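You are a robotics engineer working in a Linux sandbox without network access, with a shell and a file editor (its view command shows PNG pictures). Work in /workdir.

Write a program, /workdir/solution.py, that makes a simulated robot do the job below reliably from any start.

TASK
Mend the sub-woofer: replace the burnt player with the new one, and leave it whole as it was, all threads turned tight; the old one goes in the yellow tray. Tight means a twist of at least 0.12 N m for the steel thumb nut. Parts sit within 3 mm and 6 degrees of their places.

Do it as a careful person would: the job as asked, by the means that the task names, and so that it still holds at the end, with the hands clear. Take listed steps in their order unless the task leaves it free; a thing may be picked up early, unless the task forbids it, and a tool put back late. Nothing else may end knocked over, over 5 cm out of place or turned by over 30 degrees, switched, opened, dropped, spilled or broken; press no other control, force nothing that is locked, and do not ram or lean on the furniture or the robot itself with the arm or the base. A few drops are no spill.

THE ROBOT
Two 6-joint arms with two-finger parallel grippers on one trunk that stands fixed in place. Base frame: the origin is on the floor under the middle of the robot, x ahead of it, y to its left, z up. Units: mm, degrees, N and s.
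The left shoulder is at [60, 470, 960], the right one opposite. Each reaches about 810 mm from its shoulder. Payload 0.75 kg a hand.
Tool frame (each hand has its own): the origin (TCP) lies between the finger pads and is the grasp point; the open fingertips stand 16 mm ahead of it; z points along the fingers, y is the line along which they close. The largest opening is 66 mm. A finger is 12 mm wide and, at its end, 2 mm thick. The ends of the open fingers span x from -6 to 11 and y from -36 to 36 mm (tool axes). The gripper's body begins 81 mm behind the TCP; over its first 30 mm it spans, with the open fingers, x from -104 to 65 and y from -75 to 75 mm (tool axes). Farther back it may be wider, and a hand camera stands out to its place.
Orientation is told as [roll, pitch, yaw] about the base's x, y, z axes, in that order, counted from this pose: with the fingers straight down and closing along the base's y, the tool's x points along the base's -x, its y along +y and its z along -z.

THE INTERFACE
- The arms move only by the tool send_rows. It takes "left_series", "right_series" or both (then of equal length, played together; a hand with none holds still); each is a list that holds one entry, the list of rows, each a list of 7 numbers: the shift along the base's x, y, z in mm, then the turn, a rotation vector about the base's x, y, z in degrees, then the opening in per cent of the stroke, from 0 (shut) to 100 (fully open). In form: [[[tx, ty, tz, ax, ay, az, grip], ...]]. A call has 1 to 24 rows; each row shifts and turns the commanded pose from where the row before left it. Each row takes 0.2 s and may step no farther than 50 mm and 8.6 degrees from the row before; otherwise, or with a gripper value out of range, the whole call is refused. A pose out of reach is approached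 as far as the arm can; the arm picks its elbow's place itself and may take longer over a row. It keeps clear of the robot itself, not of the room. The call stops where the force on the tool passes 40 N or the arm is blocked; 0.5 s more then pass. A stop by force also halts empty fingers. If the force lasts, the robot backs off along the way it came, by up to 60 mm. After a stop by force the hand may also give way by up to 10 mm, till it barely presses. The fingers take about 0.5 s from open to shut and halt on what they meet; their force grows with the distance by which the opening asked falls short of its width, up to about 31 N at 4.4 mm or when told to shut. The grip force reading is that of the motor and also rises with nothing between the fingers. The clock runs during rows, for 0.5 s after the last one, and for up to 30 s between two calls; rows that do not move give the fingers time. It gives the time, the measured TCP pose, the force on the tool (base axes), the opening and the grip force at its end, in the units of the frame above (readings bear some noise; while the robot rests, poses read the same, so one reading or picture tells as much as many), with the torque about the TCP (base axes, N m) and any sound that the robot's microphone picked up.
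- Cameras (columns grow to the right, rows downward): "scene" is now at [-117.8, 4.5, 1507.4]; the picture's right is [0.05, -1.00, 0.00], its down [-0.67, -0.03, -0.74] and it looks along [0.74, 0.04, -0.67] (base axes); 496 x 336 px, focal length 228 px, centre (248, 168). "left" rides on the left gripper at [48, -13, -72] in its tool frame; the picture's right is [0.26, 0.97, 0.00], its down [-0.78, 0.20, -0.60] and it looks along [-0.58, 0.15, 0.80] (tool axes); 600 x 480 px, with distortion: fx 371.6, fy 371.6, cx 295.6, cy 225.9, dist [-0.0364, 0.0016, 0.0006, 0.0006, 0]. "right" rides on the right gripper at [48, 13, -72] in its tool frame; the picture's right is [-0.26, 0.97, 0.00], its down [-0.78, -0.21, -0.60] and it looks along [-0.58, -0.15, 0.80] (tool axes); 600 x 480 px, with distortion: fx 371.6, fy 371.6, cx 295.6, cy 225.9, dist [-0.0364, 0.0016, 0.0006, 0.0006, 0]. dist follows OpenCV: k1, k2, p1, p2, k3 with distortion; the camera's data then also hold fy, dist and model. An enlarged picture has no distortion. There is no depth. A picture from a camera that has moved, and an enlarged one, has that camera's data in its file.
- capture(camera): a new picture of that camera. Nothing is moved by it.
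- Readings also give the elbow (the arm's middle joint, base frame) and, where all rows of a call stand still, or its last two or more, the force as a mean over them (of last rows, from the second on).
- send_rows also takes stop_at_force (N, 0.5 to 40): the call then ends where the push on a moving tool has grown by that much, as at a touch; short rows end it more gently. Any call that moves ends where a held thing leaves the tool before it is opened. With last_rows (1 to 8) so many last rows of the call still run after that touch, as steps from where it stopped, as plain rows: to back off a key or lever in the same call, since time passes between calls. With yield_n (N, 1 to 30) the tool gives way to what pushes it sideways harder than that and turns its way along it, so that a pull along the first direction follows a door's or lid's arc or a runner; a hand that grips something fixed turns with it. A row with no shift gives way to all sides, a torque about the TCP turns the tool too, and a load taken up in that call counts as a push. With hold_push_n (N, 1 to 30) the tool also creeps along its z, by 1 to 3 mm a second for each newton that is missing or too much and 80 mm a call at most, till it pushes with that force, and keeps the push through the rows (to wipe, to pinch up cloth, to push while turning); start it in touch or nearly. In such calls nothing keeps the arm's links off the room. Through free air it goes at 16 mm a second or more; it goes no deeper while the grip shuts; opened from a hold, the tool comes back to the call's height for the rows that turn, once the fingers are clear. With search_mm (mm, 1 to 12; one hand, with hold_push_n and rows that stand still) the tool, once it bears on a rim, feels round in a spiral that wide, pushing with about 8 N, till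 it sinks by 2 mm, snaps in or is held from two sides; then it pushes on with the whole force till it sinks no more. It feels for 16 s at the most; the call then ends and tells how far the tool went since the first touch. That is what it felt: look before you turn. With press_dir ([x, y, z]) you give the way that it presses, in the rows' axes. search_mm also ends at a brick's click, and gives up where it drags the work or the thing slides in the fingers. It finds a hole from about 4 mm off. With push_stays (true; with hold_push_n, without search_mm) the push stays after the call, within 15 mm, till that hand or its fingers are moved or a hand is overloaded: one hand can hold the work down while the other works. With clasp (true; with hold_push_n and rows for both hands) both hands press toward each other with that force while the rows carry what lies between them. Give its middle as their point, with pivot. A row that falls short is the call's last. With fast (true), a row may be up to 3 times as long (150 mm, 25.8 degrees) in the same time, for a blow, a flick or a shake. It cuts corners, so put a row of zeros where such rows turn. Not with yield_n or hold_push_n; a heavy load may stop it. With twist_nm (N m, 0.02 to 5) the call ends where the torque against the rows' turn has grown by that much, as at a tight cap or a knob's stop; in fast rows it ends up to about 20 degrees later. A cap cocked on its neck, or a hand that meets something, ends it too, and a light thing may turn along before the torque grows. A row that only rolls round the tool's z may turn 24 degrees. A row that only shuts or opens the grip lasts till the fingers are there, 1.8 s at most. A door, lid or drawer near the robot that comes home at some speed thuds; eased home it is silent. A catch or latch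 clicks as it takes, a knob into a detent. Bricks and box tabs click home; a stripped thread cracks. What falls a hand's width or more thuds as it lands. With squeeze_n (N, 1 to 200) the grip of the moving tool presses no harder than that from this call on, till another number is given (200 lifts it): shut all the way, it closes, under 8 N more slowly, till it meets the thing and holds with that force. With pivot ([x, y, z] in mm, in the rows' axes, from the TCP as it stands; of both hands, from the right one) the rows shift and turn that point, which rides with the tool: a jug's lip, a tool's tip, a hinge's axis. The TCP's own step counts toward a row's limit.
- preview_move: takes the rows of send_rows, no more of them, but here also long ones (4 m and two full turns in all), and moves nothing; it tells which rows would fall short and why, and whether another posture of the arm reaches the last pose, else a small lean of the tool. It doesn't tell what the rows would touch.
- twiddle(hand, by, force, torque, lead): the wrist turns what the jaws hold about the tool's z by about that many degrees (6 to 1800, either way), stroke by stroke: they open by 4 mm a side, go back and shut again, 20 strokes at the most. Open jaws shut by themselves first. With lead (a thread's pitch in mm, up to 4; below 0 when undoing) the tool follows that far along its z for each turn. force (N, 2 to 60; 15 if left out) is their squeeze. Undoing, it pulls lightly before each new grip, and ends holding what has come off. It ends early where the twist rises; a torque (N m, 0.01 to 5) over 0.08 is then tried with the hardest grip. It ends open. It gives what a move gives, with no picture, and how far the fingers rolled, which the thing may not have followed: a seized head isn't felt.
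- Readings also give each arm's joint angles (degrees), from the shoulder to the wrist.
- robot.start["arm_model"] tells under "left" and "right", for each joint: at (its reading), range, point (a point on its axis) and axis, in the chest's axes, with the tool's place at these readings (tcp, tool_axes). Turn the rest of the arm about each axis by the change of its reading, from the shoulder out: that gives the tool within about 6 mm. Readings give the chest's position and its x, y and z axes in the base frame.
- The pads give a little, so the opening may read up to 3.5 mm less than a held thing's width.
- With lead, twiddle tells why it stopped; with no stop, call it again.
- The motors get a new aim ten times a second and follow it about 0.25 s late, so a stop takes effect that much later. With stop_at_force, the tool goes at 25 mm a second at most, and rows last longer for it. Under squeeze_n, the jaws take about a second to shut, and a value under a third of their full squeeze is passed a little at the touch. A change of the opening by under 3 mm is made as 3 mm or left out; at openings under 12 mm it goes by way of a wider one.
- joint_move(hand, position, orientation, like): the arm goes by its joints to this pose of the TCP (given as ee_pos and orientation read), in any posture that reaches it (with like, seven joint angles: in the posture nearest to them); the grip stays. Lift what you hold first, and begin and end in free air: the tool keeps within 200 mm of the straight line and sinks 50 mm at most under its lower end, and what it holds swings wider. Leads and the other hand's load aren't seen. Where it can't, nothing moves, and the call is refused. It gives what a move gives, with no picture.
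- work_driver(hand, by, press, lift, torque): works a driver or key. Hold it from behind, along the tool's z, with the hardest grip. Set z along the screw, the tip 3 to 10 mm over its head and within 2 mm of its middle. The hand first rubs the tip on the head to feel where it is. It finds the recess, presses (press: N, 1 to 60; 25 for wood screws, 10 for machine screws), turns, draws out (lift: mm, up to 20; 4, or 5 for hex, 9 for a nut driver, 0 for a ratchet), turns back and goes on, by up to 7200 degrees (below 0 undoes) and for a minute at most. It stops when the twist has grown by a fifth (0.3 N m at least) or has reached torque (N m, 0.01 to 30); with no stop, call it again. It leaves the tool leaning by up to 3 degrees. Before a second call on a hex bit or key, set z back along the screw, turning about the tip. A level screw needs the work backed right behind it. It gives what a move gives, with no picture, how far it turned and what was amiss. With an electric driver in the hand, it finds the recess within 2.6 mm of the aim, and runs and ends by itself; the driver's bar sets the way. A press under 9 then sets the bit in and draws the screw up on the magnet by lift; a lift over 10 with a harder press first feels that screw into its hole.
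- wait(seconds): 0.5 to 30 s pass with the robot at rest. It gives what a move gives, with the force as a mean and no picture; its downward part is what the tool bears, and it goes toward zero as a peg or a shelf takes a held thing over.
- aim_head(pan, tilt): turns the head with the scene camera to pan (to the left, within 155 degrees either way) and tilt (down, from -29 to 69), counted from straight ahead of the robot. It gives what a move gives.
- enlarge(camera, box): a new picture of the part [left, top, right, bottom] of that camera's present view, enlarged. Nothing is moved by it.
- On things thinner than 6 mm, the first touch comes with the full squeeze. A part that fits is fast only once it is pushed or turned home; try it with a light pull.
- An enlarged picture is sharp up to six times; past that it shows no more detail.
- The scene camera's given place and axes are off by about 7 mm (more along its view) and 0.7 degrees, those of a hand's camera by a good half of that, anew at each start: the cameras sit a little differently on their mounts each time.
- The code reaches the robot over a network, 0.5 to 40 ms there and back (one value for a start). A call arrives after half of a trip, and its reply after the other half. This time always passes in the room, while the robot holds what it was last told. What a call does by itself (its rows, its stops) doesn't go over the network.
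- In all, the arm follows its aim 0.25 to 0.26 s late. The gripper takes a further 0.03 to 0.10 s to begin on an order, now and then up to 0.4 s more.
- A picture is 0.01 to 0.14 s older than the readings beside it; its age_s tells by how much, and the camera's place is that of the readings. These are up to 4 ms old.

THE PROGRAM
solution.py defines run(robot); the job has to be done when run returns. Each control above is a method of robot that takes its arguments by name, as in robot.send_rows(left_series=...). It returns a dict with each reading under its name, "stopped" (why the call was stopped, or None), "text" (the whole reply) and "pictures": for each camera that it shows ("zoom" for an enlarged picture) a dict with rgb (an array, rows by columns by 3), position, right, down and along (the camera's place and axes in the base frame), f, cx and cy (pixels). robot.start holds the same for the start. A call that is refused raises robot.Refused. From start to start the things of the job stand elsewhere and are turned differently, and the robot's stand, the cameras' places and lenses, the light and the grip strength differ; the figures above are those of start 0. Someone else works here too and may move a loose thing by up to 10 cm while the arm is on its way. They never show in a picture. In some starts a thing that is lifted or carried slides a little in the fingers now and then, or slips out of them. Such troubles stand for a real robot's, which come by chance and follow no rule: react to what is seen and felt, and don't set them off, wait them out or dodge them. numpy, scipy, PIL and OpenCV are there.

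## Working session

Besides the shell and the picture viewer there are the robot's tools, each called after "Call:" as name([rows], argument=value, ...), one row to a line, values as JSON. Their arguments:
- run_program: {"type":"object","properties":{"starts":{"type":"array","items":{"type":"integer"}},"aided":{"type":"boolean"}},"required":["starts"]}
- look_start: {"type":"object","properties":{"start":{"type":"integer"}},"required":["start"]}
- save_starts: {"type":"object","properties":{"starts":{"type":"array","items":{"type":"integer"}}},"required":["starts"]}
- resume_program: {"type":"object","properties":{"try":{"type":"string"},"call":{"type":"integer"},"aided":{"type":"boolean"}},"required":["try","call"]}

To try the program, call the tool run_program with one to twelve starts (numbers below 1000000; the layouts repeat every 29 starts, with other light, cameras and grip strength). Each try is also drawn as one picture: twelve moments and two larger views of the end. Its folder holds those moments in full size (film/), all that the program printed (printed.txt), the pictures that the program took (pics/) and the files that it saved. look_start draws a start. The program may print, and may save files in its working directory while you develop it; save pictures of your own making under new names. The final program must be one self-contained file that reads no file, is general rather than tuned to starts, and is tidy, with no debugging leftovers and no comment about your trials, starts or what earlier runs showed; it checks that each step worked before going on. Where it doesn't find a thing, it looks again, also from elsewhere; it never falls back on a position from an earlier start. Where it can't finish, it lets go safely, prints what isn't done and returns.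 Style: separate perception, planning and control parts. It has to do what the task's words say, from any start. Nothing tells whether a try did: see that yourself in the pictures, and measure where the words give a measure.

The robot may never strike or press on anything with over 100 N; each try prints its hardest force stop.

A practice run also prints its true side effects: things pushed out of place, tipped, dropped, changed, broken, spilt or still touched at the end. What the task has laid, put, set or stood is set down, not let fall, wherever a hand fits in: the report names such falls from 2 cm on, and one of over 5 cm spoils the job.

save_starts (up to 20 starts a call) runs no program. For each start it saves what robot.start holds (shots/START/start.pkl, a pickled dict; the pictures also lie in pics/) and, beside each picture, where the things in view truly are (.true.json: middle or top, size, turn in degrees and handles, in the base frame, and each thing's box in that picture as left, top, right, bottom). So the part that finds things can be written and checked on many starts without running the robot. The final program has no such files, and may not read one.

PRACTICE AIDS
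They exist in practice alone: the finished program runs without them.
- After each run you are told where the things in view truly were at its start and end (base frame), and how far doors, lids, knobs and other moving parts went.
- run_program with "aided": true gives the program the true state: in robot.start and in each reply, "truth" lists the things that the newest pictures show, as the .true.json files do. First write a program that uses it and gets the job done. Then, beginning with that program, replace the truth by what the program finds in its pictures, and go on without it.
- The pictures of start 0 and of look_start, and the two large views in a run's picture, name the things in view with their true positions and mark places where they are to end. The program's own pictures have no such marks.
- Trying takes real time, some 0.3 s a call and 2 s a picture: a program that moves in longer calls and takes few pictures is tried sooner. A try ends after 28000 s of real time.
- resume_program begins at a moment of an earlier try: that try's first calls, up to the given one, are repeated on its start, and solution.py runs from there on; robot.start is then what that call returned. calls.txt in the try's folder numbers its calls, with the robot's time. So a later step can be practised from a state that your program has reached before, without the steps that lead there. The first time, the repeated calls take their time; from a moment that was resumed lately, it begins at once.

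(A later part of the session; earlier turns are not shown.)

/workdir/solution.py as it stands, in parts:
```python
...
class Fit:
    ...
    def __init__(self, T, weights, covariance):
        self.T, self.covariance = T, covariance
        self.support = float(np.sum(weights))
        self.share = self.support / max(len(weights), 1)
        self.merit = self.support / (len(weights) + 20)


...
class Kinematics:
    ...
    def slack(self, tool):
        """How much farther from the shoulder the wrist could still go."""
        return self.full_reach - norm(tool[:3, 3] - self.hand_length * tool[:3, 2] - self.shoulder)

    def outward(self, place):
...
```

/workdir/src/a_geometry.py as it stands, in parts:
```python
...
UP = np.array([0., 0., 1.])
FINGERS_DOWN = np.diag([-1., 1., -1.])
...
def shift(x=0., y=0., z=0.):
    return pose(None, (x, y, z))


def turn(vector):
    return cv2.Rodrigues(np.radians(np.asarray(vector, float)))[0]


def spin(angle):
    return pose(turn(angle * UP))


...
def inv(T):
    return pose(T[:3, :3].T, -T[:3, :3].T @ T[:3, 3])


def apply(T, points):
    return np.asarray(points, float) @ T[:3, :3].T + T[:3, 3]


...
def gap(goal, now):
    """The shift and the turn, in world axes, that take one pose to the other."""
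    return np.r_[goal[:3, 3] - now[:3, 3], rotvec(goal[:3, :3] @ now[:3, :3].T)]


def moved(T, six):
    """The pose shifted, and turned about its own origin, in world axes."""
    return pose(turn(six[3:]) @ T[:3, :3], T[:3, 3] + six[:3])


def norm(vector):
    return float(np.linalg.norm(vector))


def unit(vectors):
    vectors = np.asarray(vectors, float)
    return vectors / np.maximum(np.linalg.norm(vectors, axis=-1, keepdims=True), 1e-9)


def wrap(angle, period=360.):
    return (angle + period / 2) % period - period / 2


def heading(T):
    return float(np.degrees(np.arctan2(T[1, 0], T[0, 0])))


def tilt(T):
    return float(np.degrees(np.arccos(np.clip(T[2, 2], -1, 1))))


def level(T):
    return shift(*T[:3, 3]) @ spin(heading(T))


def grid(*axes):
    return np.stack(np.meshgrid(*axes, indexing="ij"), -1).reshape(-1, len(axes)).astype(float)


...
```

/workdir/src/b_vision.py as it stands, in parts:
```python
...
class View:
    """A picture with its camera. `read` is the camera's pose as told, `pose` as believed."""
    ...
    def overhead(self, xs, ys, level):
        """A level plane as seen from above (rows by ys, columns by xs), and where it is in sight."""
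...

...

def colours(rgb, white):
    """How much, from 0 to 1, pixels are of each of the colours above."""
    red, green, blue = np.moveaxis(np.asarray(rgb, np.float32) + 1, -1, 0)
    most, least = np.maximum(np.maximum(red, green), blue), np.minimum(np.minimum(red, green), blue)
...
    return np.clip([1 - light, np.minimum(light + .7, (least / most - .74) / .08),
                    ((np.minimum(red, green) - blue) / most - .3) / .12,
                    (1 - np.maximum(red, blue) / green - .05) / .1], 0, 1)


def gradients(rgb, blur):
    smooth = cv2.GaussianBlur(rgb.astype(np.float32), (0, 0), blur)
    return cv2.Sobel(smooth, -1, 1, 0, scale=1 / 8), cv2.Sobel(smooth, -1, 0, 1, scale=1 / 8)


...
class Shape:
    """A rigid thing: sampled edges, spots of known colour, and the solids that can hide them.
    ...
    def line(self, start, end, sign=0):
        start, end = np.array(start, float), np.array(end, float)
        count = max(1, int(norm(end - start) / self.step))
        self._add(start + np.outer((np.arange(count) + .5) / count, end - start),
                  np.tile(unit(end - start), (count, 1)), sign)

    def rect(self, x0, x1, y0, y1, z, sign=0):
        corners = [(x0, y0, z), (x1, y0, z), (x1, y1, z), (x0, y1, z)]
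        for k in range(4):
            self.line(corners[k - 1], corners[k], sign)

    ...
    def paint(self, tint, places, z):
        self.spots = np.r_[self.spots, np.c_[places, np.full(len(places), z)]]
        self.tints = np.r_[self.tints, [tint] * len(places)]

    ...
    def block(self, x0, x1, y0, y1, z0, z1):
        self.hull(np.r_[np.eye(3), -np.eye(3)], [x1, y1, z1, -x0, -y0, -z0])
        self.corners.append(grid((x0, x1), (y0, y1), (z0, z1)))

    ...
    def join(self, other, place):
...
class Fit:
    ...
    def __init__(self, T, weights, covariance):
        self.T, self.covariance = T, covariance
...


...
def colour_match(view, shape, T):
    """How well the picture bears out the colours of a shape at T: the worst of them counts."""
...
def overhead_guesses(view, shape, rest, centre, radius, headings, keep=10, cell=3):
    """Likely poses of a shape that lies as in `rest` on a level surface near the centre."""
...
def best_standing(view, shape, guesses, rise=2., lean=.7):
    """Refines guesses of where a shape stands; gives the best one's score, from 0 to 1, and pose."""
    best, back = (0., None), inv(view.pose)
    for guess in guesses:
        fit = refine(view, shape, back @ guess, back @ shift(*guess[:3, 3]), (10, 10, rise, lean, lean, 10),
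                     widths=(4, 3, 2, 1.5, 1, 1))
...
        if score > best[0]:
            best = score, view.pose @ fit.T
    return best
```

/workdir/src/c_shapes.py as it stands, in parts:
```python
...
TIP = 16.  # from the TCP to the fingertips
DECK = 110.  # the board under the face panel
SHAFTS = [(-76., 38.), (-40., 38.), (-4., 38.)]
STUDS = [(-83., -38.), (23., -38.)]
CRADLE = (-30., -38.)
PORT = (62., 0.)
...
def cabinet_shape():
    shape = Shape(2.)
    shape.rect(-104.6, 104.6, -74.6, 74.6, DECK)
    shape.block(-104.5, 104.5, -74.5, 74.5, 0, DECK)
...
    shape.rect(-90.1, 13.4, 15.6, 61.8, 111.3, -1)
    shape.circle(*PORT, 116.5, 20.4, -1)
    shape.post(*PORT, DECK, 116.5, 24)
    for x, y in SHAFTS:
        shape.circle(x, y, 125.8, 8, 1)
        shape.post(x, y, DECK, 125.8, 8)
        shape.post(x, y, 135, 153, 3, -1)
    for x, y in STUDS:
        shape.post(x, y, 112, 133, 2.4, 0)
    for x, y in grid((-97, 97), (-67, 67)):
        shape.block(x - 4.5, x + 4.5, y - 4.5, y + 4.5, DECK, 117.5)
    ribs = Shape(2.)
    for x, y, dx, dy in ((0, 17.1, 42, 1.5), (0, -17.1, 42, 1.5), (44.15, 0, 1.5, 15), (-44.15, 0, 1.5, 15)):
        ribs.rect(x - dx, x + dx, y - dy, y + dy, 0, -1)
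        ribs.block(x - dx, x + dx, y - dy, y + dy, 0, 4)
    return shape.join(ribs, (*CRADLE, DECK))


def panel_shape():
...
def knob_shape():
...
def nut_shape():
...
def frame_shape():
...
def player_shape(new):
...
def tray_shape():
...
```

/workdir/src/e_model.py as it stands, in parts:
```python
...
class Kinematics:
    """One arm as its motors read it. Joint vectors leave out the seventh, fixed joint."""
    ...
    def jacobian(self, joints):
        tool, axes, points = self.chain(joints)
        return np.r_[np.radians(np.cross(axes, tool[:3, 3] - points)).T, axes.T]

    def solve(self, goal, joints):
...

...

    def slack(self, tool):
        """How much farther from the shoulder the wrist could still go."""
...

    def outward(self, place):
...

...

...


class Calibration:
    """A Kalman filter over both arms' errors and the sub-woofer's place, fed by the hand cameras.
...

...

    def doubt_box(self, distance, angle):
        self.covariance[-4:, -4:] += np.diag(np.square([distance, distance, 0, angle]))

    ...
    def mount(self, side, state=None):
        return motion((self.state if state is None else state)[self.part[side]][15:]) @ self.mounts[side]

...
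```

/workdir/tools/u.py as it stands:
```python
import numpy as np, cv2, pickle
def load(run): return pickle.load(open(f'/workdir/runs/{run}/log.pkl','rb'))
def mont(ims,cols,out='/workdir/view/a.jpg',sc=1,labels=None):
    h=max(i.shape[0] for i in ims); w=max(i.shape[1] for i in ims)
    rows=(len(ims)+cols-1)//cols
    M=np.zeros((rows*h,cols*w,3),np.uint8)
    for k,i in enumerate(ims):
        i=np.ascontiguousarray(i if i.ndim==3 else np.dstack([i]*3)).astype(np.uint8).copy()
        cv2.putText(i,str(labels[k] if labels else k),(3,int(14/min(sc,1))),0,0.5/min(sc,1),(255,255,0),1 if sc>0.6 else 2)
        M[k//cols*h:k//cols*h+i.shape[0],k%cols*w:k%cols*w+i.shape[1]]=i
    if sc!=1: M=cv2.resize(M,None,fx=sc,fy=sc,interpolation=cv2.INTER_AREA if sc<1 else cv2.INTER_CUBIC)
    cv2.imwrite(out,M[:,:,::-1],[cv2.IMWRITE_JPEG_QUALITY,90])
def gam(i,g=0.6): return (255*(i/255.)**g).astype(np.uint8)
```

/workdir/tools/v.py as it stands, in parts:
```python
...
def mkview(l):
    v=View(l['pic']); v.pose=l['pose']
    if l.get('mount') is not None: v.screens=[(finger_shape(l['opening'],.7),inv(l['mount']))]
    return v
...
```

View /workdir/view/a.jpg

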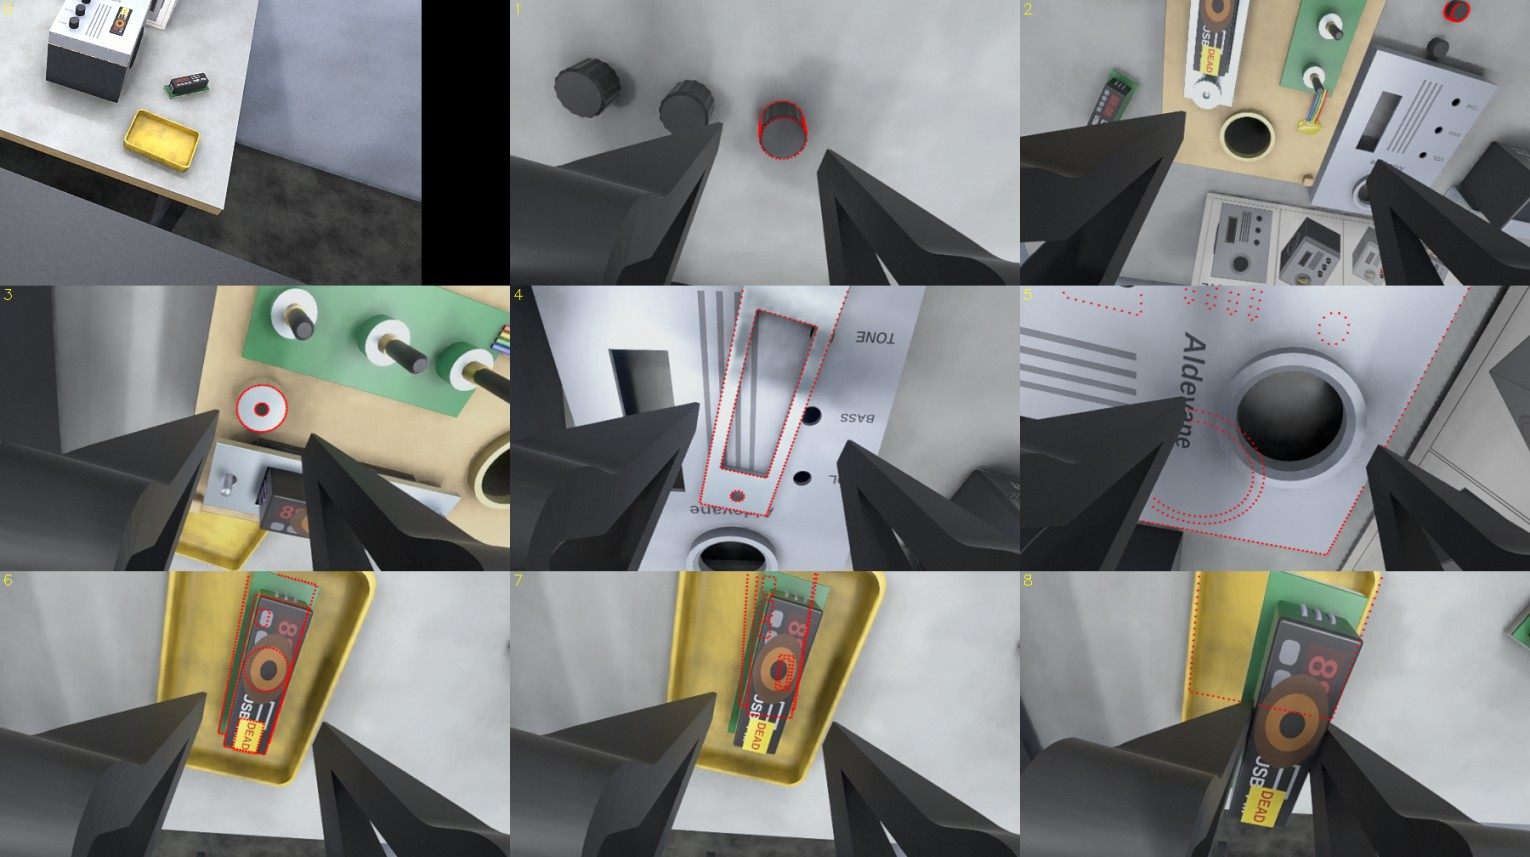

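```bash
cd /workdir
python3 - <<'E'
s=open('src/b_vision.py').read()
s=s.replace("light = (most / white - .45) / .2","light = (most / white - .5) / .25")
s=s.replace("DARK, LIGHT, GREY, YELLOW, GREEN = range(5)","DARK, GREY, YELLOW, GREEN = range(4)")
s=s.replace("[1 - light, light, np.minimum(light, (least / most - .78) / .08),","[1 - light, np.minimum(light + .7, (least / most - .74) / .08),")
s=s.replace("        self.spots, self.tints = np.r_[self.spots, other.spots + place], np.r_[self.tints, other.tints]\n","")
s=s.replace('''        self.support = float(np.sum(weights))
        self.share = self.support / max(len(weights), 1)
        self.merit = self.support / (len(weights) + 20)
''','''        self.support, self.count = float(np.sum(weights)), len(weights)
        self.merit = self.support / (self.count + 10)
''')
s=s.replace('''        score = fit.support / (fit.support / max(fit.share, 1e-6) + .15 * len(shape.points) + 1e-6)
        score *= colour_match(view, shape, fit.T)
''','''        score = fit.support / (fit.count + .1 * len(shape.points)) * colour_match(view, shape, fit.T)
''')
open('src/b_vision.py','w').write(s)
c=open('src/c_shapes.py').read()
c=c.replace("        shape.paint(YELLOW, grid((21, 26, 31), (-4.2, 4.2)), 33)\n","")
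c=c.replace("    shape.rect(-90.1,","    shape.block(-50, 50, -83, -74.5, 10, 100)\n    shape.rect(-90.1,")
open('src/c_shapes.py','w').write(c)
m=open('src/e_model.py').read()
m=m.replace('''        return self.full_reach - norm(tool[:3, 3] - self.hand_length * tool[:3, 2] - self.shoulder)
''','''        return self.full_reach - np.linalg.norm(self.wrist(tool) - self.shoulder, axis=-1)
''').replace('''    def slack(self, tool):''','''    def wrist(self, tool):
        return tool[..., :3, 3] - self.hand_length * tool[..., :3, 2]

    def slack(self, tool):''')
m=m.replace('''    def outward(self, place):
        return unit(np.r_[np.asarray(place)[:2] - self.shoulder[:2], 0])
''','''    def outward(self, place):
        return unit((place - self.shoulder) * (1, 1, 0))

    def bearing(self, place):
        away = place - self.shoulder
        return np.degrees(np.arctan2(away[..., 1], away[..., 0]))

    def roll(self, tool):
        """How far the hand is turned about its fingers from facing straight outward."""
        R = tool[..., :3, :3] @ FINGERS_DOWN
        yaw = np.degrees(np.arctan2(R[..., 1, 0] - R[..., 0, 1], R[..., 0, 0] + R[..., 1, 1]))
        return wrap(yaw - self.bearing(tool[..., :3, 3]))
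''')
m=m.replace('''    def doubt_box(self''','''    def move_box(self, box):
        self.state[[-4, -3, -1]] = *box[:2, 3], heading(box)
        self.doubt_box(10, 5)

    def doubt_box(self''')
open('src/e_model.py','w').write(m)
E
cat > src/d_world.py <<'E'
# ======================================================================================
# The world as it is believed to be
# ======================================================================================

class Mishap(Exception):
    """A step did not go as expected."""


class Part:
    """A loose thing, where it is, and how it is handled.

    It stands on the table or rides on a carrier: the sub-woofer or a hand. `hold` is the place
    of the fingertips on it, `width` the opening read there, `closings` the headings of the hand,
    `leans` its leans about the closing line. It meets its mates `depth` above its `seat`."""

    def __init__(self, name, shape, seat=(0, 0, 0), hold=(0, 0, 0), width=0., depth=0.,
                 closings=(0, 180), leans=(0,), period=360):
        self.name, self.shape, self.seat = name, shape, shift(*seat)
        self.hold, self.width, self.depth = np.array(hold, float), width, depth
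        self.closings, self.leans = closings, leans
        self.period = period  # it looks the same after this turn; 0 if it is round
        corners = np.concatenate(shape.corners)
        self.half, self.height = np.abs(corners[:, :2]).max(0), corners[:, 2].max()
        self.gape = min(width + 16, 66.)
        self.carrier, self.local, self.seated = None, None, False

    @property
    def pose(self):
        return self.local if self.carrier is None else self.carrier.pose @ self.local

    def place(self, T, carrier=None):
        self.local = T if carrier is None else inv(carrier.pose) @ T
        self.carrier, self.seated = carrier, False


class Woofer(Part):
    """The cabinet. Its place is part of the calibration, as the arms are gauged against it."""

    def __init__(self, calibration):
        super().__init__("sub-woofer", cabinet_shape(), hold=(*PORT, 143.3), width=57.4,
                         closings=range(0, 360, 10), leans=range(-45, 46, 5))
        self.calibration = calibration

    @property
    def pose(self):
        return self.calibration.box()


class Bench:
    """All the things of the job."""

    def __init__(self, calibration):
        self.woofer = Woofer(calibration)
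        self.knobs = [Part(f"knob {n + 1}", knob_shape(), (*at, 143), (0, 0, 4), 17.1, 11, period=0)
                      for n, at in enumerate(SHAFTS)]
        self.panel = Part("face panel", panel_shape(), (0, 0, DECK), (*PORT, 33.3), 57.4, 15, (90, 270))
        self.nuts = [Part(f"thumb nut {n + 1}", nut_shape(), (*at, 124), (0, 0, 4.5), 19.4, 12, period=0)
                     for n, at in enumerate(STUDS)]
        self.frame = Part("clamp frame", frame_shape(), (*CRADLE, 119), (0, 0, 0), 36.8, 24, period=180)
        self.old, self.new = (Part(name, player_shape(new), (*CRADLE, DECK), (0, 0, 16), 20.9, 4,
                                   leans=range(-50, 51, 10))
                              for name, new in (("burnt player", False), ("new player", True)))
        self.tray = Part("yellow tray", tray_shape(), period=180)
        self.parts = [*self.knobs, self.panel, *self.nuts, self.frame, self.old]
        for part in self.parts:
            self.seat(part)
        self.parts += [self.new, self.tray]
        self.ground = None  # a map of the table and of what else stands on it

    @property
    def table(self):
        return self.woofer.pose[2, 3]

    def seat(self, part):
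        part.carrier, part.local, part.seated = self.woofer, part.seat, True

    def assembly(self):
        """The cabinet with the parts that are in their seats, as one shape."""
        shape = Shape(2.).join(self.woofer.shape, (0, 0, 0))
        for part in self.parts:
            if part.seated:
                shape.join(part.shape, part.local[:3, 3])
        return shape

    def resting(self, but=None):
        """The things whose place is known and that no hand holds."""
        return [thing for thing in (self.woofer, *self.parts) if thing is not but and thing.pose is not None
                and (thing.carrier is None or thing.carrier is self.woofer and but is not self.woofer)]


E
cat > src/g_plan.py <<'E'
# ======================================================================================
# Planning
# ======================================================================================

CRUISE = 180.  # the height over the table that fingers and loads keep on their way
REACH_SPARE = 14.


class Relief:
    """A map of heights over the table, to tell where hands and parts have room."""

    def __init__(self, bench, but=None, booked=()):
        self.table = bench.table
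        self.heights = bench.ground.copy()
        for shape, T in [(thing.shape, thing.pose) for thing in bench.resting(but)] + list(booked):
            for corners in shape.corners:
                corners, patch = apply(T, corners), np.zeros_like(self.heights)
                cv2.fillConvexPoly(patch, cv2.convexHull(map_cells(corners)), corners[:, 2].max() - self.table)
                np.maximum(self.heights, patch, out=self.heights)
        self._grown = {0: self.heights}

    def top(self, points, margin=0):
        """The greatest height within the margin of each point."""
        if margin not in self._grown:
            disc = cv2.getStructuringElement(cv2.MORPH_ELLIPSE, (2 * int(margin / MAP_CELL) + 1,) * 2)
            self._grown[margin] = cv2.dilate(self.heights, disc)
        cells = map_cells(points)
        return self._grown[margin][cells[..., 1], cells[..., 0]]

    def has_room(self, part, poses, margin, level=0.):
        outline = grid(*[np.linspace(-half, half, int(half / 5) + 2) for half in part.half], [0])
        if not part.period:
            outline, margin = np.zeros((1, 3)), margin + part.half[0]
        heights = self.top(spread_out(poses, outline), margin)
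        return (np.abs(heights - level) < 1).all(-1)

    def clears(self, arm, tools, opening, margin):
        """Which of the tool poses leave fingers, gripper and forearm clear of everything."""
        fingers = np.array([(x, side * (opening / 2 + y), TIP - h)
                            for h in (0, 6, 13, 21, 30, 42, 55, 70, 85) for side in (-1, 1)
                            for x, y in ((-2.6 - .36 * h, 0), (7.2 + .2 * h, 0), (7.2 + .2 * h, 2 + .44 * h))])
        body = np.r_[grid(np.linspace(-104, 65, 8), np.linspace(-75, 75, 7), [-81]),
                     grid((-104, -20, 65), (-75, -25, 25, 75), (-115, -150)), grid((-40, 40), (-40, 40), (-185, -225))]
        wrist = arm.wrist(tools)[:, None]
        forearm = wrist + unit(arm.shoulder - wrist) * np.arange(0, 241, 40)[:, None]
        free = np.ones(len(tools), bool)
        for points, around, above in ((spread_out(tools, fingers), margin / 5, -1.5),
                                      (spread_out(tools, body), margin, 6), (forearm, 35, 35)):
            free &= (points[..., 2] - self.table - self.top(points, around) > above).all(-1)
        return free


def spread_out(poses, points):
    return np.einsum("nij,pj->npi", poses[:, :3, :3], points, optimize=True) + poses[:, None, :3, 3]


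def grasps(part):
    """The tool's poses on a part, and what each costs."""
    choices = grid(part.closings, part.leans)
    poses = [shift(*part.hold) @ shift(z=4 * np.cos(np.radians(lean)) + 5 * abs(np.sin(np.radians(lean))))
             @ spin(closing) @ pose(FINGERS_DOWN @ turn((0, lean, 0))) @ shift(-1.5, 0, 4 - TIP)
             for closing, lean in choices]
    return np.array(poses), np.abs(choices[:, 1])


def within_reach(arm, tool, spare=8.):
    """The tool's pose, leaned about the fingertips as far as the arm needs to get there."""
    tip = shift(*apply(tool, TIP * UP))
    lean = tip @ pose(turn(.5 * np.cross(arm.outward(tip[:3, 3]), UP))) @ inv(tip)
    for _ in range(140):
        if arm.slack(tool) >= spare:
            break
        tool = lean @ tool
    return tool


def viewpoint(arm, mount, target, distance, roll=0., lean=0.):
    """A tool pose from which the hand's camera has the target in plain view."""
    sight = mount[:3, :3] @ unit((0, -.24, 1))
    for lean in np.arange(lean, 75, 2):
        R = turn(lean * np.cross(arm.outward(target), UP)) @ turn((arm.bearing(target) + roll) * UP) @ FINGERS_DOWN
        tool = pose(R, target - R @ (mount[:3, 3] + distance * sight))
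        if arm.slack(tool) > 20:
            break
    return tool


def route(arm, start, goal, height):
    """Tool poses that lead up to the height, across, and down to the goal, a row apart."""
    def describe(tool):
        lean = np.cross(-UP, tool[:3, 2])
        return np.r_[tool[:3, 3], unit(lean) * np.degrees(np.arccos(np.clip(-tool[2, 2], -1, 1))), arm.roll(tool)]

    def build(state):
        return pose(turn(state[3:6]) @ turn((arm.bearing(state[:3]) + state[6]) * UP) @ FINGERS_DOWN, state[:3])

    corners = np.array([describe(start)] * 2 + [describe(goal)] * 2)
    corners[1:3, 2] = np.maximum(corners[1:3, 2], height)
    poses = []
    for here, there, pace in zip(corners, corners[1:], (20, 30, 20)):
        change = there - here
        count = int(np.ceil(max(norm(change[:3]) / pace, norm(change[3:]) / 6)))
        poses += [within_reach(arm, build(here + change * (k + 1) / count)) for k in range(count)]
        poses += poses[-1:]
    return poses


class Leg:
    """One pick and place: which arm takes the part, as standing how, by which grasp, to where."""

    def __init__(self, side, stance, grasp, target, last):
        self.side, self.stance, self.grasp, self.target, self.last = side, stance, grasp, target, last


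class Planner:
    def __init__(self, bench, arms):
        self.bench, self.arms = bench, arms
        self.sides = list(arms)
        self.booked = {}  # the parking place of each part

    def costs(self, part, poses, relief, spare=0.):
        """What it costs to hold a part at each pose, by arm and grasp; infinite where it can't be."""
        holds, leans = grasps(part)
        tools = np.asarray(poses).reshape(-1, 1, 4, 4) @ holds
        costs = np.full((len(tools), len(self.arms), len(holds)), np.inf)
        for index, arm in enumerate(self.arms.values()):
            roll = np.abs(arm.roll(tools))
            inward = -np.einsum("...i,...i", tools[..., :3, 2], arm.outward(tools[..., :3, 3]))
            near = np.linalg.norm((arm.wrist(tools) - arm.shoulder)[..., :2], axis=-1)
            fine = (arm.slack(shift(z=part.depth + 15) @ tools) > REACH_SPARE + spare) & (roll < 135 - spare)
            fine &= (inward < .35 - spare / 100) & (near > 230 + spare)
            if fine.any():
                fine[fine] = relief.clears(arm, tools[fine], part.gape, 10 + spare)
            costs[:, index] = np.where(fine, leans + (roll / 30) ** 2, np.inf)
        return costs

    def stances(self, part):
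        """Turns of a part that don't matter, or that the closing fingers will give it, and their costs."""
        if part.seated:
            return [(np.eye(4), 0)]
        if not part.period:
            return [(spin(angle), abs(angle) / 3) for angle in range(-90, 90, 15)]
        if len(part.leans) > 1:
            middle = shift(z=part.height * 2 / 3)
            return [(middle @ spin(swing) @ pose(turn((rock, 0, 0))) @ inv(middle), 8 * abs(rock) + 5 * abs(swing))
                    for rock, swing in grid((0, -8, 8, -16, 16, -24, 24), (0, -15, 15))]
        return [(np.eye(4), 0)]

    def free_spots(self, part, headings, margin, pitch=15):
        """The poses on the bare table where a part has room, also from the places booked for others."""
        relief = Relief(self.bench, part, [(other.shape, T) for other, T in self.booked.items() if other is not part])
        places = grid(np.arange(*MAP_X, pitch), np.arange(*MAP_Y, pitch), [self.bench.table])
        places = places[relief.top(places, margin) == 0]
        poses = np.array([shift(*place) @ spin(angle) for place in places for angle in headings]).reshape(-1, 4, 4)
        return poses[relief.has_room(part, poses, margin)]

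    def leg(self, part, goals, prices=0.):
        """The first leg of the cheapest way to one of the goals, if need be by way of the table."""
        relief, goals = Relief(self.bench, part), np.array(goals)
        turns, turn_costs = map(np.array, zip(*self.stances(part)))
        take = self.costs(part, part.pose @ turns, relief) + turn_costs[:, None, None]
        put = direct = self.costs(part, goals, relief) + np.reshape(prices, (-1, 1, 1))
        targets = goals
        if (take.min(0) + put.min(0)).min() > 120:
            spots = self.free_spots(part, range(0, 360, 20), 25, 25)
            if len(spots):
                stop, targets = self.costs(part, spots, relief, 8), np.r_[goals, spots]
                for _ in range(2):
                    onward = (stop + put.min(0)).min((1, 2), keepdims=True)
                    put = np.r_[direct, stop + onward + 80]
        total = take.min(0) + put.min(0)
        if not np.isfinite(total.min()):
            raise Mishap(f"no way was found to move the {part.name}")
        arm, grasp = np.unravel_index(total.argmin(), total.shape)
        target = put[:, arm, grasp].argmin()
        return Leg(self.sides[arm], turns[take[:, arm, grasp].argmin()], grasps(part)[0][grasp],
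                   targets[target], target < len(goals))

    def book(self, part):
        """Books a place on the table for a seated part, near its seat and well clear of other things."""
        relief = Relief(self.bench, part)
        seat = self.bench.woofer.pose @ part.seat
        usable = np.array([arm.slack(seat @ grasps(part)[0]) > REACH_SPARE for arm in self.arms.values()])
        for margin in (30, 20, 12):
            spots = self.free_spots(part, heading(seat) + np.arange(-90, 91, 30) if part.period else [heading(seat)], margin)
            costs = np.where(usable, self.costs(part, spots, relief, 12), np.inf).min((1, 2))
            costs += [norm(gap(spot, seat)) / 5 for spot in spots]
            if np.isfinite(costs).any():
                self.booked[part] = spots[costs.argmin()]
                return self.booked[part]
        raise Mishap(f"there is no room on the table for the {part.name}")

    def slide_is_free(self, goals, margin):
        woofer, relief = self.bench.woofer, Relief(self.bench, self.bench.woofer)
        free = relief.has_room(woofer, goals, margin)
        for share in (.3, .6):
            free &= relief.has_room(woofer, share * goals + (1 - share) * woofer.pose, 0)
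        return free

    def working_place(self):
        """The nearest place for the sub-woofer where the arm with more room reaches every part upright."""
        bench, box = self.bench, self.bench.woofer.pose
        spots = self.free_spots(bench.frame, (0, 90), 30)
        arm = max(self.arms.values(), key=lambda arm: np.sum(arm.slack(spots @ grasps(bench.frame)[0][0]) > 30))
        tools = np.array([shift(z=part.depth + 15) @ part.seat @ grasps(part)[0][0]
                          for part in (bench.panel, bench.frame, *bench.knobs, *bench.nuts)])
        if arm.slack(box @ tools).min() > REACH_SPARE + 4:
            return box
        steps = sorted(grid(np.arange(-200, 201, 5), np.arange(-200, 201, 5)), key=norm)
        places = np.array([shift(*step) @ box for step in steps])
        places = places[arm.slack(places[:, None] @ tools).min(1) > REACH_SPARE + 14]
        for margin in (25, 10):
            free = self.slide_is_free(places, margin)
            if free.any():
                return places[free][0]
        raise Mishap("the sub-woofer can't be brought within reach")

    def slide(self, goal):
        """The arm and the grasp on the port's ring by which to slide the sub-woofer to the goal."""
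        woofer = self.bench.woofer
        costs = self.costs(woofer, [woofer.pose], Relief(self.bench))[0] \
            + self.costs(woofer, [goal], Relief(self.bench, woofer))[0]
        if not np.isfinite(costs.min()):
            raise Mishap("the sub-woofer is out of reach")
        arm, grasp = np.unravel_index(costs.argmin(), costs.shape)
        return self.sides[arm], grasps(woofer)[0][grasp]


E
git mv 2>/dev/null; mkdir -p old; cp src/g_hand.py old/; cp exp/common.py old/; rm src/g_hand.py
cat > src/h_hand.py <<'E'
# ======================================================================================
# Control: one hand
# ======================================================================================

STILL = np.zeros(6)


class Hand:
    STROKE = 66.
    PLAY = np.array([.11, .38, .28, .1, .14, .05])  # how far each joint's aim leads it, by friction

    def __init__(self, robot, side, calibration):
        self.robot, self.side, self.calibration = robot, side, calibration
        self.arm = calibration.arms[side]
        self.note(robot.start)
        self.told_mount = inv(self.arm.tool) @ View(robot.start["pictures"][side]).read
        calibration.mounts[side] = self.told_mount
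        self.grip, self.load, self.sounds = 100., None, ""
        self.aim = self.read  # the pose that the rows have commanded
        self.free_lag = STILL  # how the aim differed from the tool when that was last in free air

    # ---- readings

    def note(self, reply):
        angles = reply[self.side + "_orientation"]
        self.read = pose(Rotation.from_euler("xyz", angles, degrees=True).as_matrix() @ FINGERS_DOWN,
                         reply[self.side + "_ee_pos"])
        self.joints = np.array(reply[self.side + "_joint angles"], float)[Kinematics.MOVING]
        self.opening = float(reply[self.side + "_grip_width"])
        self.force = np.array(reply[self.side + "_force"], float)
        self.torque = np.array(reply[self.side + "_torque"], float)

    @property
    def pose(self):
        return self.calibration.tool(self.side, self.read, self.joints)

    def reading_for(self, goal):
        """What the tool will read when it truly is at the goal."""
        joints = self.joints.copy()
        for waypoint in route(self.arm, self.read, goal, 0)[3::4]:
            joints = self.arm.solve(waypoint, joints)
        read = goal
        for _ in range(3):
            joints = self.arm.solve(within_reach(self.arm, read), joints)
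            read = read @ inv(self.calibration.tool(self.side, read, joints)) @ goal
        return within_reach(self.arm, read)

    # ---- moves through free air

    def send(self, steps, grips=None, **options):
        """Plays rows. Tells whether a stop that the options ask for has ended them."""
        grips = [self.grip] * len(steps) if grips is None else grips
        rows = [[float(value) for value in step] + [float(grip)] for step, grip in zip(steps, grips)]
        self.grip = grips[-1]
        for first in range(0, len(rows), 24):
            reply = self.robot.send_rows(**{self.side + "_series": [rows[first:first + 24]]}, **options)
            self.note(reply)
            self.sounds += " ".join(line for line in reply["text"].splitlines() if line.startswith("heard"))
            if reply["stopped"] or "short" in reply["text"]:
                self.aim = self.read
                if options and reply["stopped"]:
                    return True
                raise Mishap(f"the {self.side} arm stopped: {reply['stopped'] or 'it fell short'}")
            for step in steps[first:first + 24]:
                self.aim = moved(self.aim, step)
        return False

    def lead(self, six, joints=None):
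        """How far the aim has to run ahead of the tool to overcome the joints' friction."""
        J = self.arm.jacobian(self.joints if joints is None else joints)
        wanted = np.linalg.solve(J.T @ J + 1e-2 * np.eye(6), J.T @ six)
        return J @ (self.PLAY * np.sign(wanted) * np.clip(np.abs(wanted) / (.3 * self.PLAY), 0, 1) ** 2)

    def nudge(self, six, pace=8.):
        """A short, straight move that leaves no strain in the joints."""
        six = np.r_[six, np.zeros(6 - len(six))]
        steps = split(six, pace)
        steps[0] = steps[0] + self.lead(six)
        end = self.arm.solve(moved(self.read, six), self.joints)
        self.send(steps + [STILL, STILL, -self.lead(six, end)])

    def rise(self, height, pace=8.):
        self.nudge(gap(self.reading_for(shift(z=height) @ self.pose), self.read), pace)

    def travel(self, goal):
        """Goes to a pose by way of a height at which hand and load pass over everything."""
        hanging = TIP
        if self.load:
            hanging = max(TIP, self.pose[2, 3] - apply(self.load.pose, np.concatenate(self.load.shape.corners))[:, 2].min())
        height = self.calibration.box()[2, 3] + CRUISE + hanging + self.read[2, 3] - self.pose[2, 3]
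        change = gap(goal, self.pose)
        if norm(change[:2]) < 8 and norm(change[3:]) < 8:
            height = 0
        poses = [self.read] + route(self.arm, self.read, self.reading_for(goal), height)
        self.send([step for here, there in zip(poses, poses[1:]) for step in split(gap(there, here), 45)] + [STILL])

    def settle(self, goal, across=.35, along=1.5, angle=.6):
        """Corrects the tool's pose till it is at the goal."""
        wanted = self.reading_for(goal)
        lag = gap(self.aim, self.read)
        for _ in range(10):
            error = gap(wanted @ shift(z=TIP), self.read @ shift(z=TIP))
            if norm(error[:2]) < across and abs(error[2]) < along and norm(error[3:]) < angle:
                break
            if norm((gap(self.aim, self.read) - lag)[:3]) > 20:
                raise Mishap(f"the {self.side} hand is held back")
            self.nudge(gap(wanted, self.read) * (1, 1, abs(error[2]) > along / 2, 1, 1, 1), 5)
        self.free_lag = gap(self.aim, self.read)

    def retire(self):
        """Goes out of the way of the other arm and of the scene camera."""
        side = np.sign(self.arm.shoulder[1])
        goal = pose(FINGERS_DOWN, self.arm.shoulder + (190, -40 * side, 130))
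        if norm(gap(goal, self.pose)[:3]) > 40:
            self.travel(goal)

    # ---- moves in touch

    def set_grip(self, opening):
        self.send([STILL], [float(np.clip(100 * opening / self.STROKE, 0, 100))])

    def ease(self):
        """Takes back whatever the hand presses or pulls with, without moving it."""
        self.send(split(self.free_lag - gap(self.aim, self.read), 6) + [STILL])

    def sink(self, goal, push=4., steer_above=0.):
        """Goes down over the goal till it bears with that push, or is 8 mm under it.

        Keeps over the goal while higher above it than `steer_above`. Gives the height left."""
        wanted = self.reading_for(goal)
        down = np.r_[0, 0, -2., 0, 0, 0]
        step, drag = down + self.lead(5 * down), 3.
        for _ in range(70):
            before = self.read[2, 3]
            self.send([step])
            error = gap(goal, self.pose)
            if before - self.read[2, 3] > 1.5 and self.force[2] < drag + 2:
                drag = max(drag, self.force[2])
            if self.force[2] > drag + push or error[2] > 8:
                break
            step = down * (2 if error[2] < -8 and self.force[2] < drag + 1 else 1)
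            if -error[2] > steer_above and self.force[2] < drag + 2:
                step = step + np.r_[np.clip(.8 * error[:2], -1, 1), 0, .5 * gap(wanted, self.read)[3:]]
        return -error[2]

    def pull(self, height, force):
        """Draws straight up till it has risen that far or pulls with that force; tells whether it rose."""
        start = self.pose
        up = np.r_[0, 0, 3., 0, 0, 0]
        step = up + self.lead(3 * up)
        for _ in range(60):
            before = self.read[2, 3]
            self.send([step])
            error = gap(start, self.pose)
            if -error[2] >= height or self.force[2] < -force:
                break
            step = up + np.r_[np.clip(.6 * error[:2], -1, 1), 0, .4 * error[3:]] * (self.read[2, 3] - before > .5)
        return -error[2] >= height


def split(six, pace):
    """A move as rows of at most that many mm, and of a turn that a row allows."""
    count = int(max(1, np.ceil(norm(six[:3]) / pace), np.ceil(norm(six[3:]) / 7.5)))
    return [six / count] * count


E
grep -h -i "short" runs/*/printed.txt | cut -c1-250 | sort | uniq | head -5
```

```text
(no output)
```

```bash
cd /workdir && cat > src/f_ground.py <<'E'
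# ======================================================================================
# Perception: the table
# ======================================================================================

MAP_X, MAP_Y, MAP_CELL = (100, 800), (-640, 640), 2.
FLAT, OFF_TABLE, TALL = 8., 12., 130.  # heights given to what is not bare table


def map_cells(points):
    cells = np.round((points[..., :2] - (MAP_X[0], MAP_Y[0])) / MAP_CELL)
    return np.clip(cells, 0, np.r_[np.diff(MAP_X), np.diff(MAP_Y)] / MAP_CELL - 1).astype(np.int32)


def disc(radius):
    return cv2.getStructuringElement(cv2.MORPH_ELLIPSE, (2 * int(radius / MAP_CELL) + 1,) * 2)


def ground_map(view, things, table):
    """A map that is 0 on bare table. What the known things hide is taken to be bare."""
    rgb, seen = view.overhead(np.arange(*MAP_X, MAP_CELL), np.arange(*MAP_Y, MAP_CELL), table)
    eye, known = view.pose[:3, 3], np.zeros(seen.shape, np.uint8)
    for thing in things:
        corners = apply(thing.pose, np.concatenate(thing.shape.corners))
        behind = eye + (corners - eye) * (eye[2] - table) / (eye[2] - corners[:, 2:])
        cv2.fillConvexPoly(known, cv2.convexHull(map_cells(behind)), 1)
    known = cv2.dilate(known, disc(16))

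    shades = np.log(cv2.GaussianBlur(rgb.astype(np.float32), (0, 0), 1) + 10)
    plain = seen & (np.hypot(*gradients(shades, .6)).max(-1) < .025) & (known == 0)
    beside = plain & (cv2.dilate(known, disc(30)) > 0)
    unlike = shades - np.median(shades[beside], 0)
    bare = plain & (np.ptp(unlike, axis=-1) < .07) & (np.abs(unlike.mean(-1)) < .45)
    bare = cv2.morphologyEx(bare.astype(np.uint8), cv2.MORPH_CLOSE, disc(2)) | known
    _, labels = cv2.connectedComponents(cv2.morphologyEx(bare, cv2.MORPH_OPEN, disc(18)))
    bare = (labels == np.bincount(labels[labels > 0]).argmax()).astype(np.uint8)

    top = cv2.fillConvexPoly(np.zeros_like(bare), cv2.convexHull(cv2.findNonZero(bare)), 1)
    bulky = cv2.morphologyEx((seen & (np.abs(unlike).max(-1) > .45)).astype(np.uint8) & top & (1 - bare),
                             cv2.MORPH_OPEN, disc(10))
    return np.select([bare > 0, bulky > 0, top > 0], [0, TALL, FLAT], OFF_TABLE).astype(np.float32)


E
python3 - <<'E'
s=open('/workdir/src/g_plan.py').read()
s=s.replace('''            disc = cv2.getStructuringElement(cv2.MORPH_ELLIPSE, (2 * int(margin / MAP_CELL) + 1,) * 2)
            self._grown[margin] = cv2.dilate(self.heights, disc)''','''            self._grown[margin] = cv2.dilate(self.heights, disc(margin))''')
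open('/workdir/src/g_plan.py','w').write(s)
E
cat > /tmp/a.py <<'E'
exec(open('/workdir/tools/v.py').read())
import time
ims=[]
st=pickle.load(open('/workdir/shots/0/start.pkl','rb')); arms={s:Kinematics(st,s) for s in ('left','right')}; print(arms['left'].limits.T)
for s in (0,7,11,13,14):
    L=load(f'018_start{s}'); v=mkview(L[1]); cal=Calibration(arms,np.eye(4)); b=Bench(cal)
    f=lambda sh,per,z,r:best_standing(v,sh,overhead_guesses(v,sh,np.eye(4),(450,50,z),330,range(0,per,5)),r)
    sc,T=f(b.assembly(),360,740,8); cal.state[-4:]=*T[:3,3],heading(T); b.new.place(level(f(b.new.shape,360,b.table,1)[1])); b.tray.place(level(f(b.tray.shape,180,b.table,1)[1]))
    b.ground=ground_map(v,b.resting(),b.table); P=Planner(b,arms); t=time.time()
    W=P.working_place(); sd,g=P.slide(W); print(s,round(sc,2),gap(W,b.woofer.pose)[:2],sd,round(180-tilt(g)),round(time.time()-t,1)); cal.move_box(W)
    for p in (b.panel,b.frame,*b.knobs): P.book(p)
    print('  book',round(time.time()-t,1))
    for p,T in P.booked.items(): p.place(T)
    rgb=v.overhead(np.arange(*MAP_X,2.),np.arange(*MAP_Y,2.),b.table)[0].astype(float); H=Relief(b).heights
    rgb[b.ground==0]*=(.7,1,.7); rgb[b.ground==TALL]+=(90,0,0); rgb[b.ground==OFF_TABLE]*=.5
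    fl=lambda a:np.swapaxes(a,0,1)[::-1,::-1][:,:520]
    ims+=[fl(np.clip(rgb,0,255).astype(np.uint8)),fl(np.clip(np.sqrt(H)*20,0,255).astype(np.uint8))]
mont(ims,4,sc=.7)
E
python3 /tmp/a.py
```

```text
[[-175. -104.    2. -175. -105. -175.]
 [ 175.   70.  178.  175.  126.  175.]]
0 0.57 [  5. 160.] left 20 0.4Traceback (most recent call last):
  File "/tmp/a.py", line 11, in <module>
    for p in (b.panel,b.frame,*b.knobs): P.book(p)
                                         ~~~~~~^^^
  File "<string>", line 1020, in book
Mishap: there is no room on the table for the face panel
```

View /workdir/view/a.jpg

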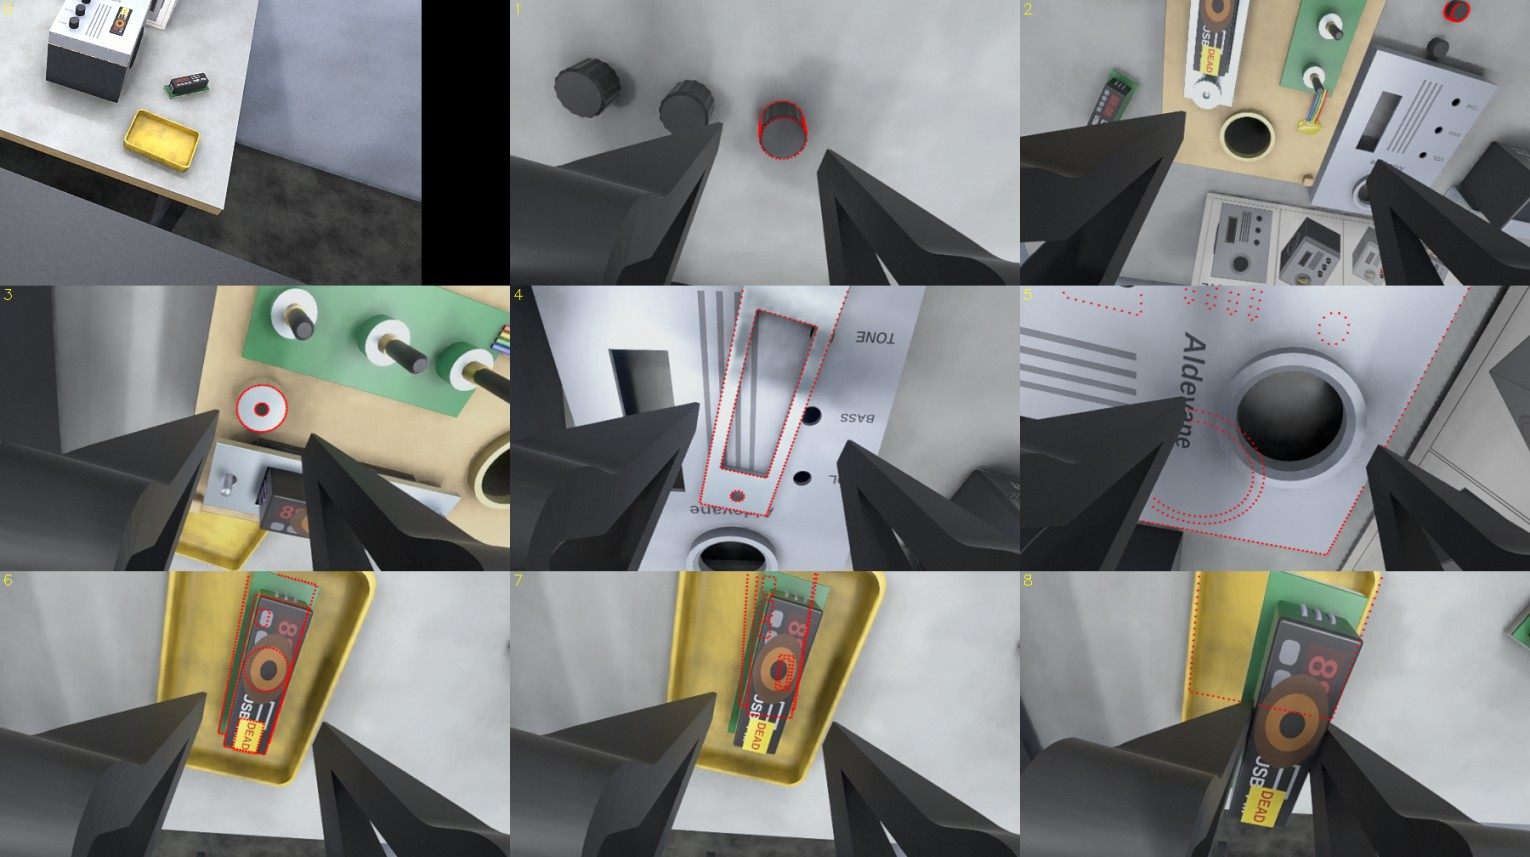

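```bash
cd /workdir && python3 - <<'E'
s=open('/tmp/a.py').read()
a=s.index("    W=P.working"); b=s.index("    for p,T in P.booked")
s=s[:a]+"    try:\n"+''.join('    '+l+'\n' for l in s[a:b].splitlines())+"    except Mishap as m: print(m)\n"+s[b:]
s=s.replace("; print(arms['left'].limits.T)","")
open('/workdir/tools/ground.py','w').write(s)
E
python3 tools/ground.py
```

```text
0 0.57 [  5. 160.] left 20 0.4
there is no room on the table for the face panel
7 0.65 [0. 0.] left 0 0.1
there is no room on the table for the knob 2
the sub-woofer can't be brought within reach
the sub-woofer can't be brought within reach
14 0.58 [-10. 175.] left 20 0.3
there is no room on the table for the face panel
```

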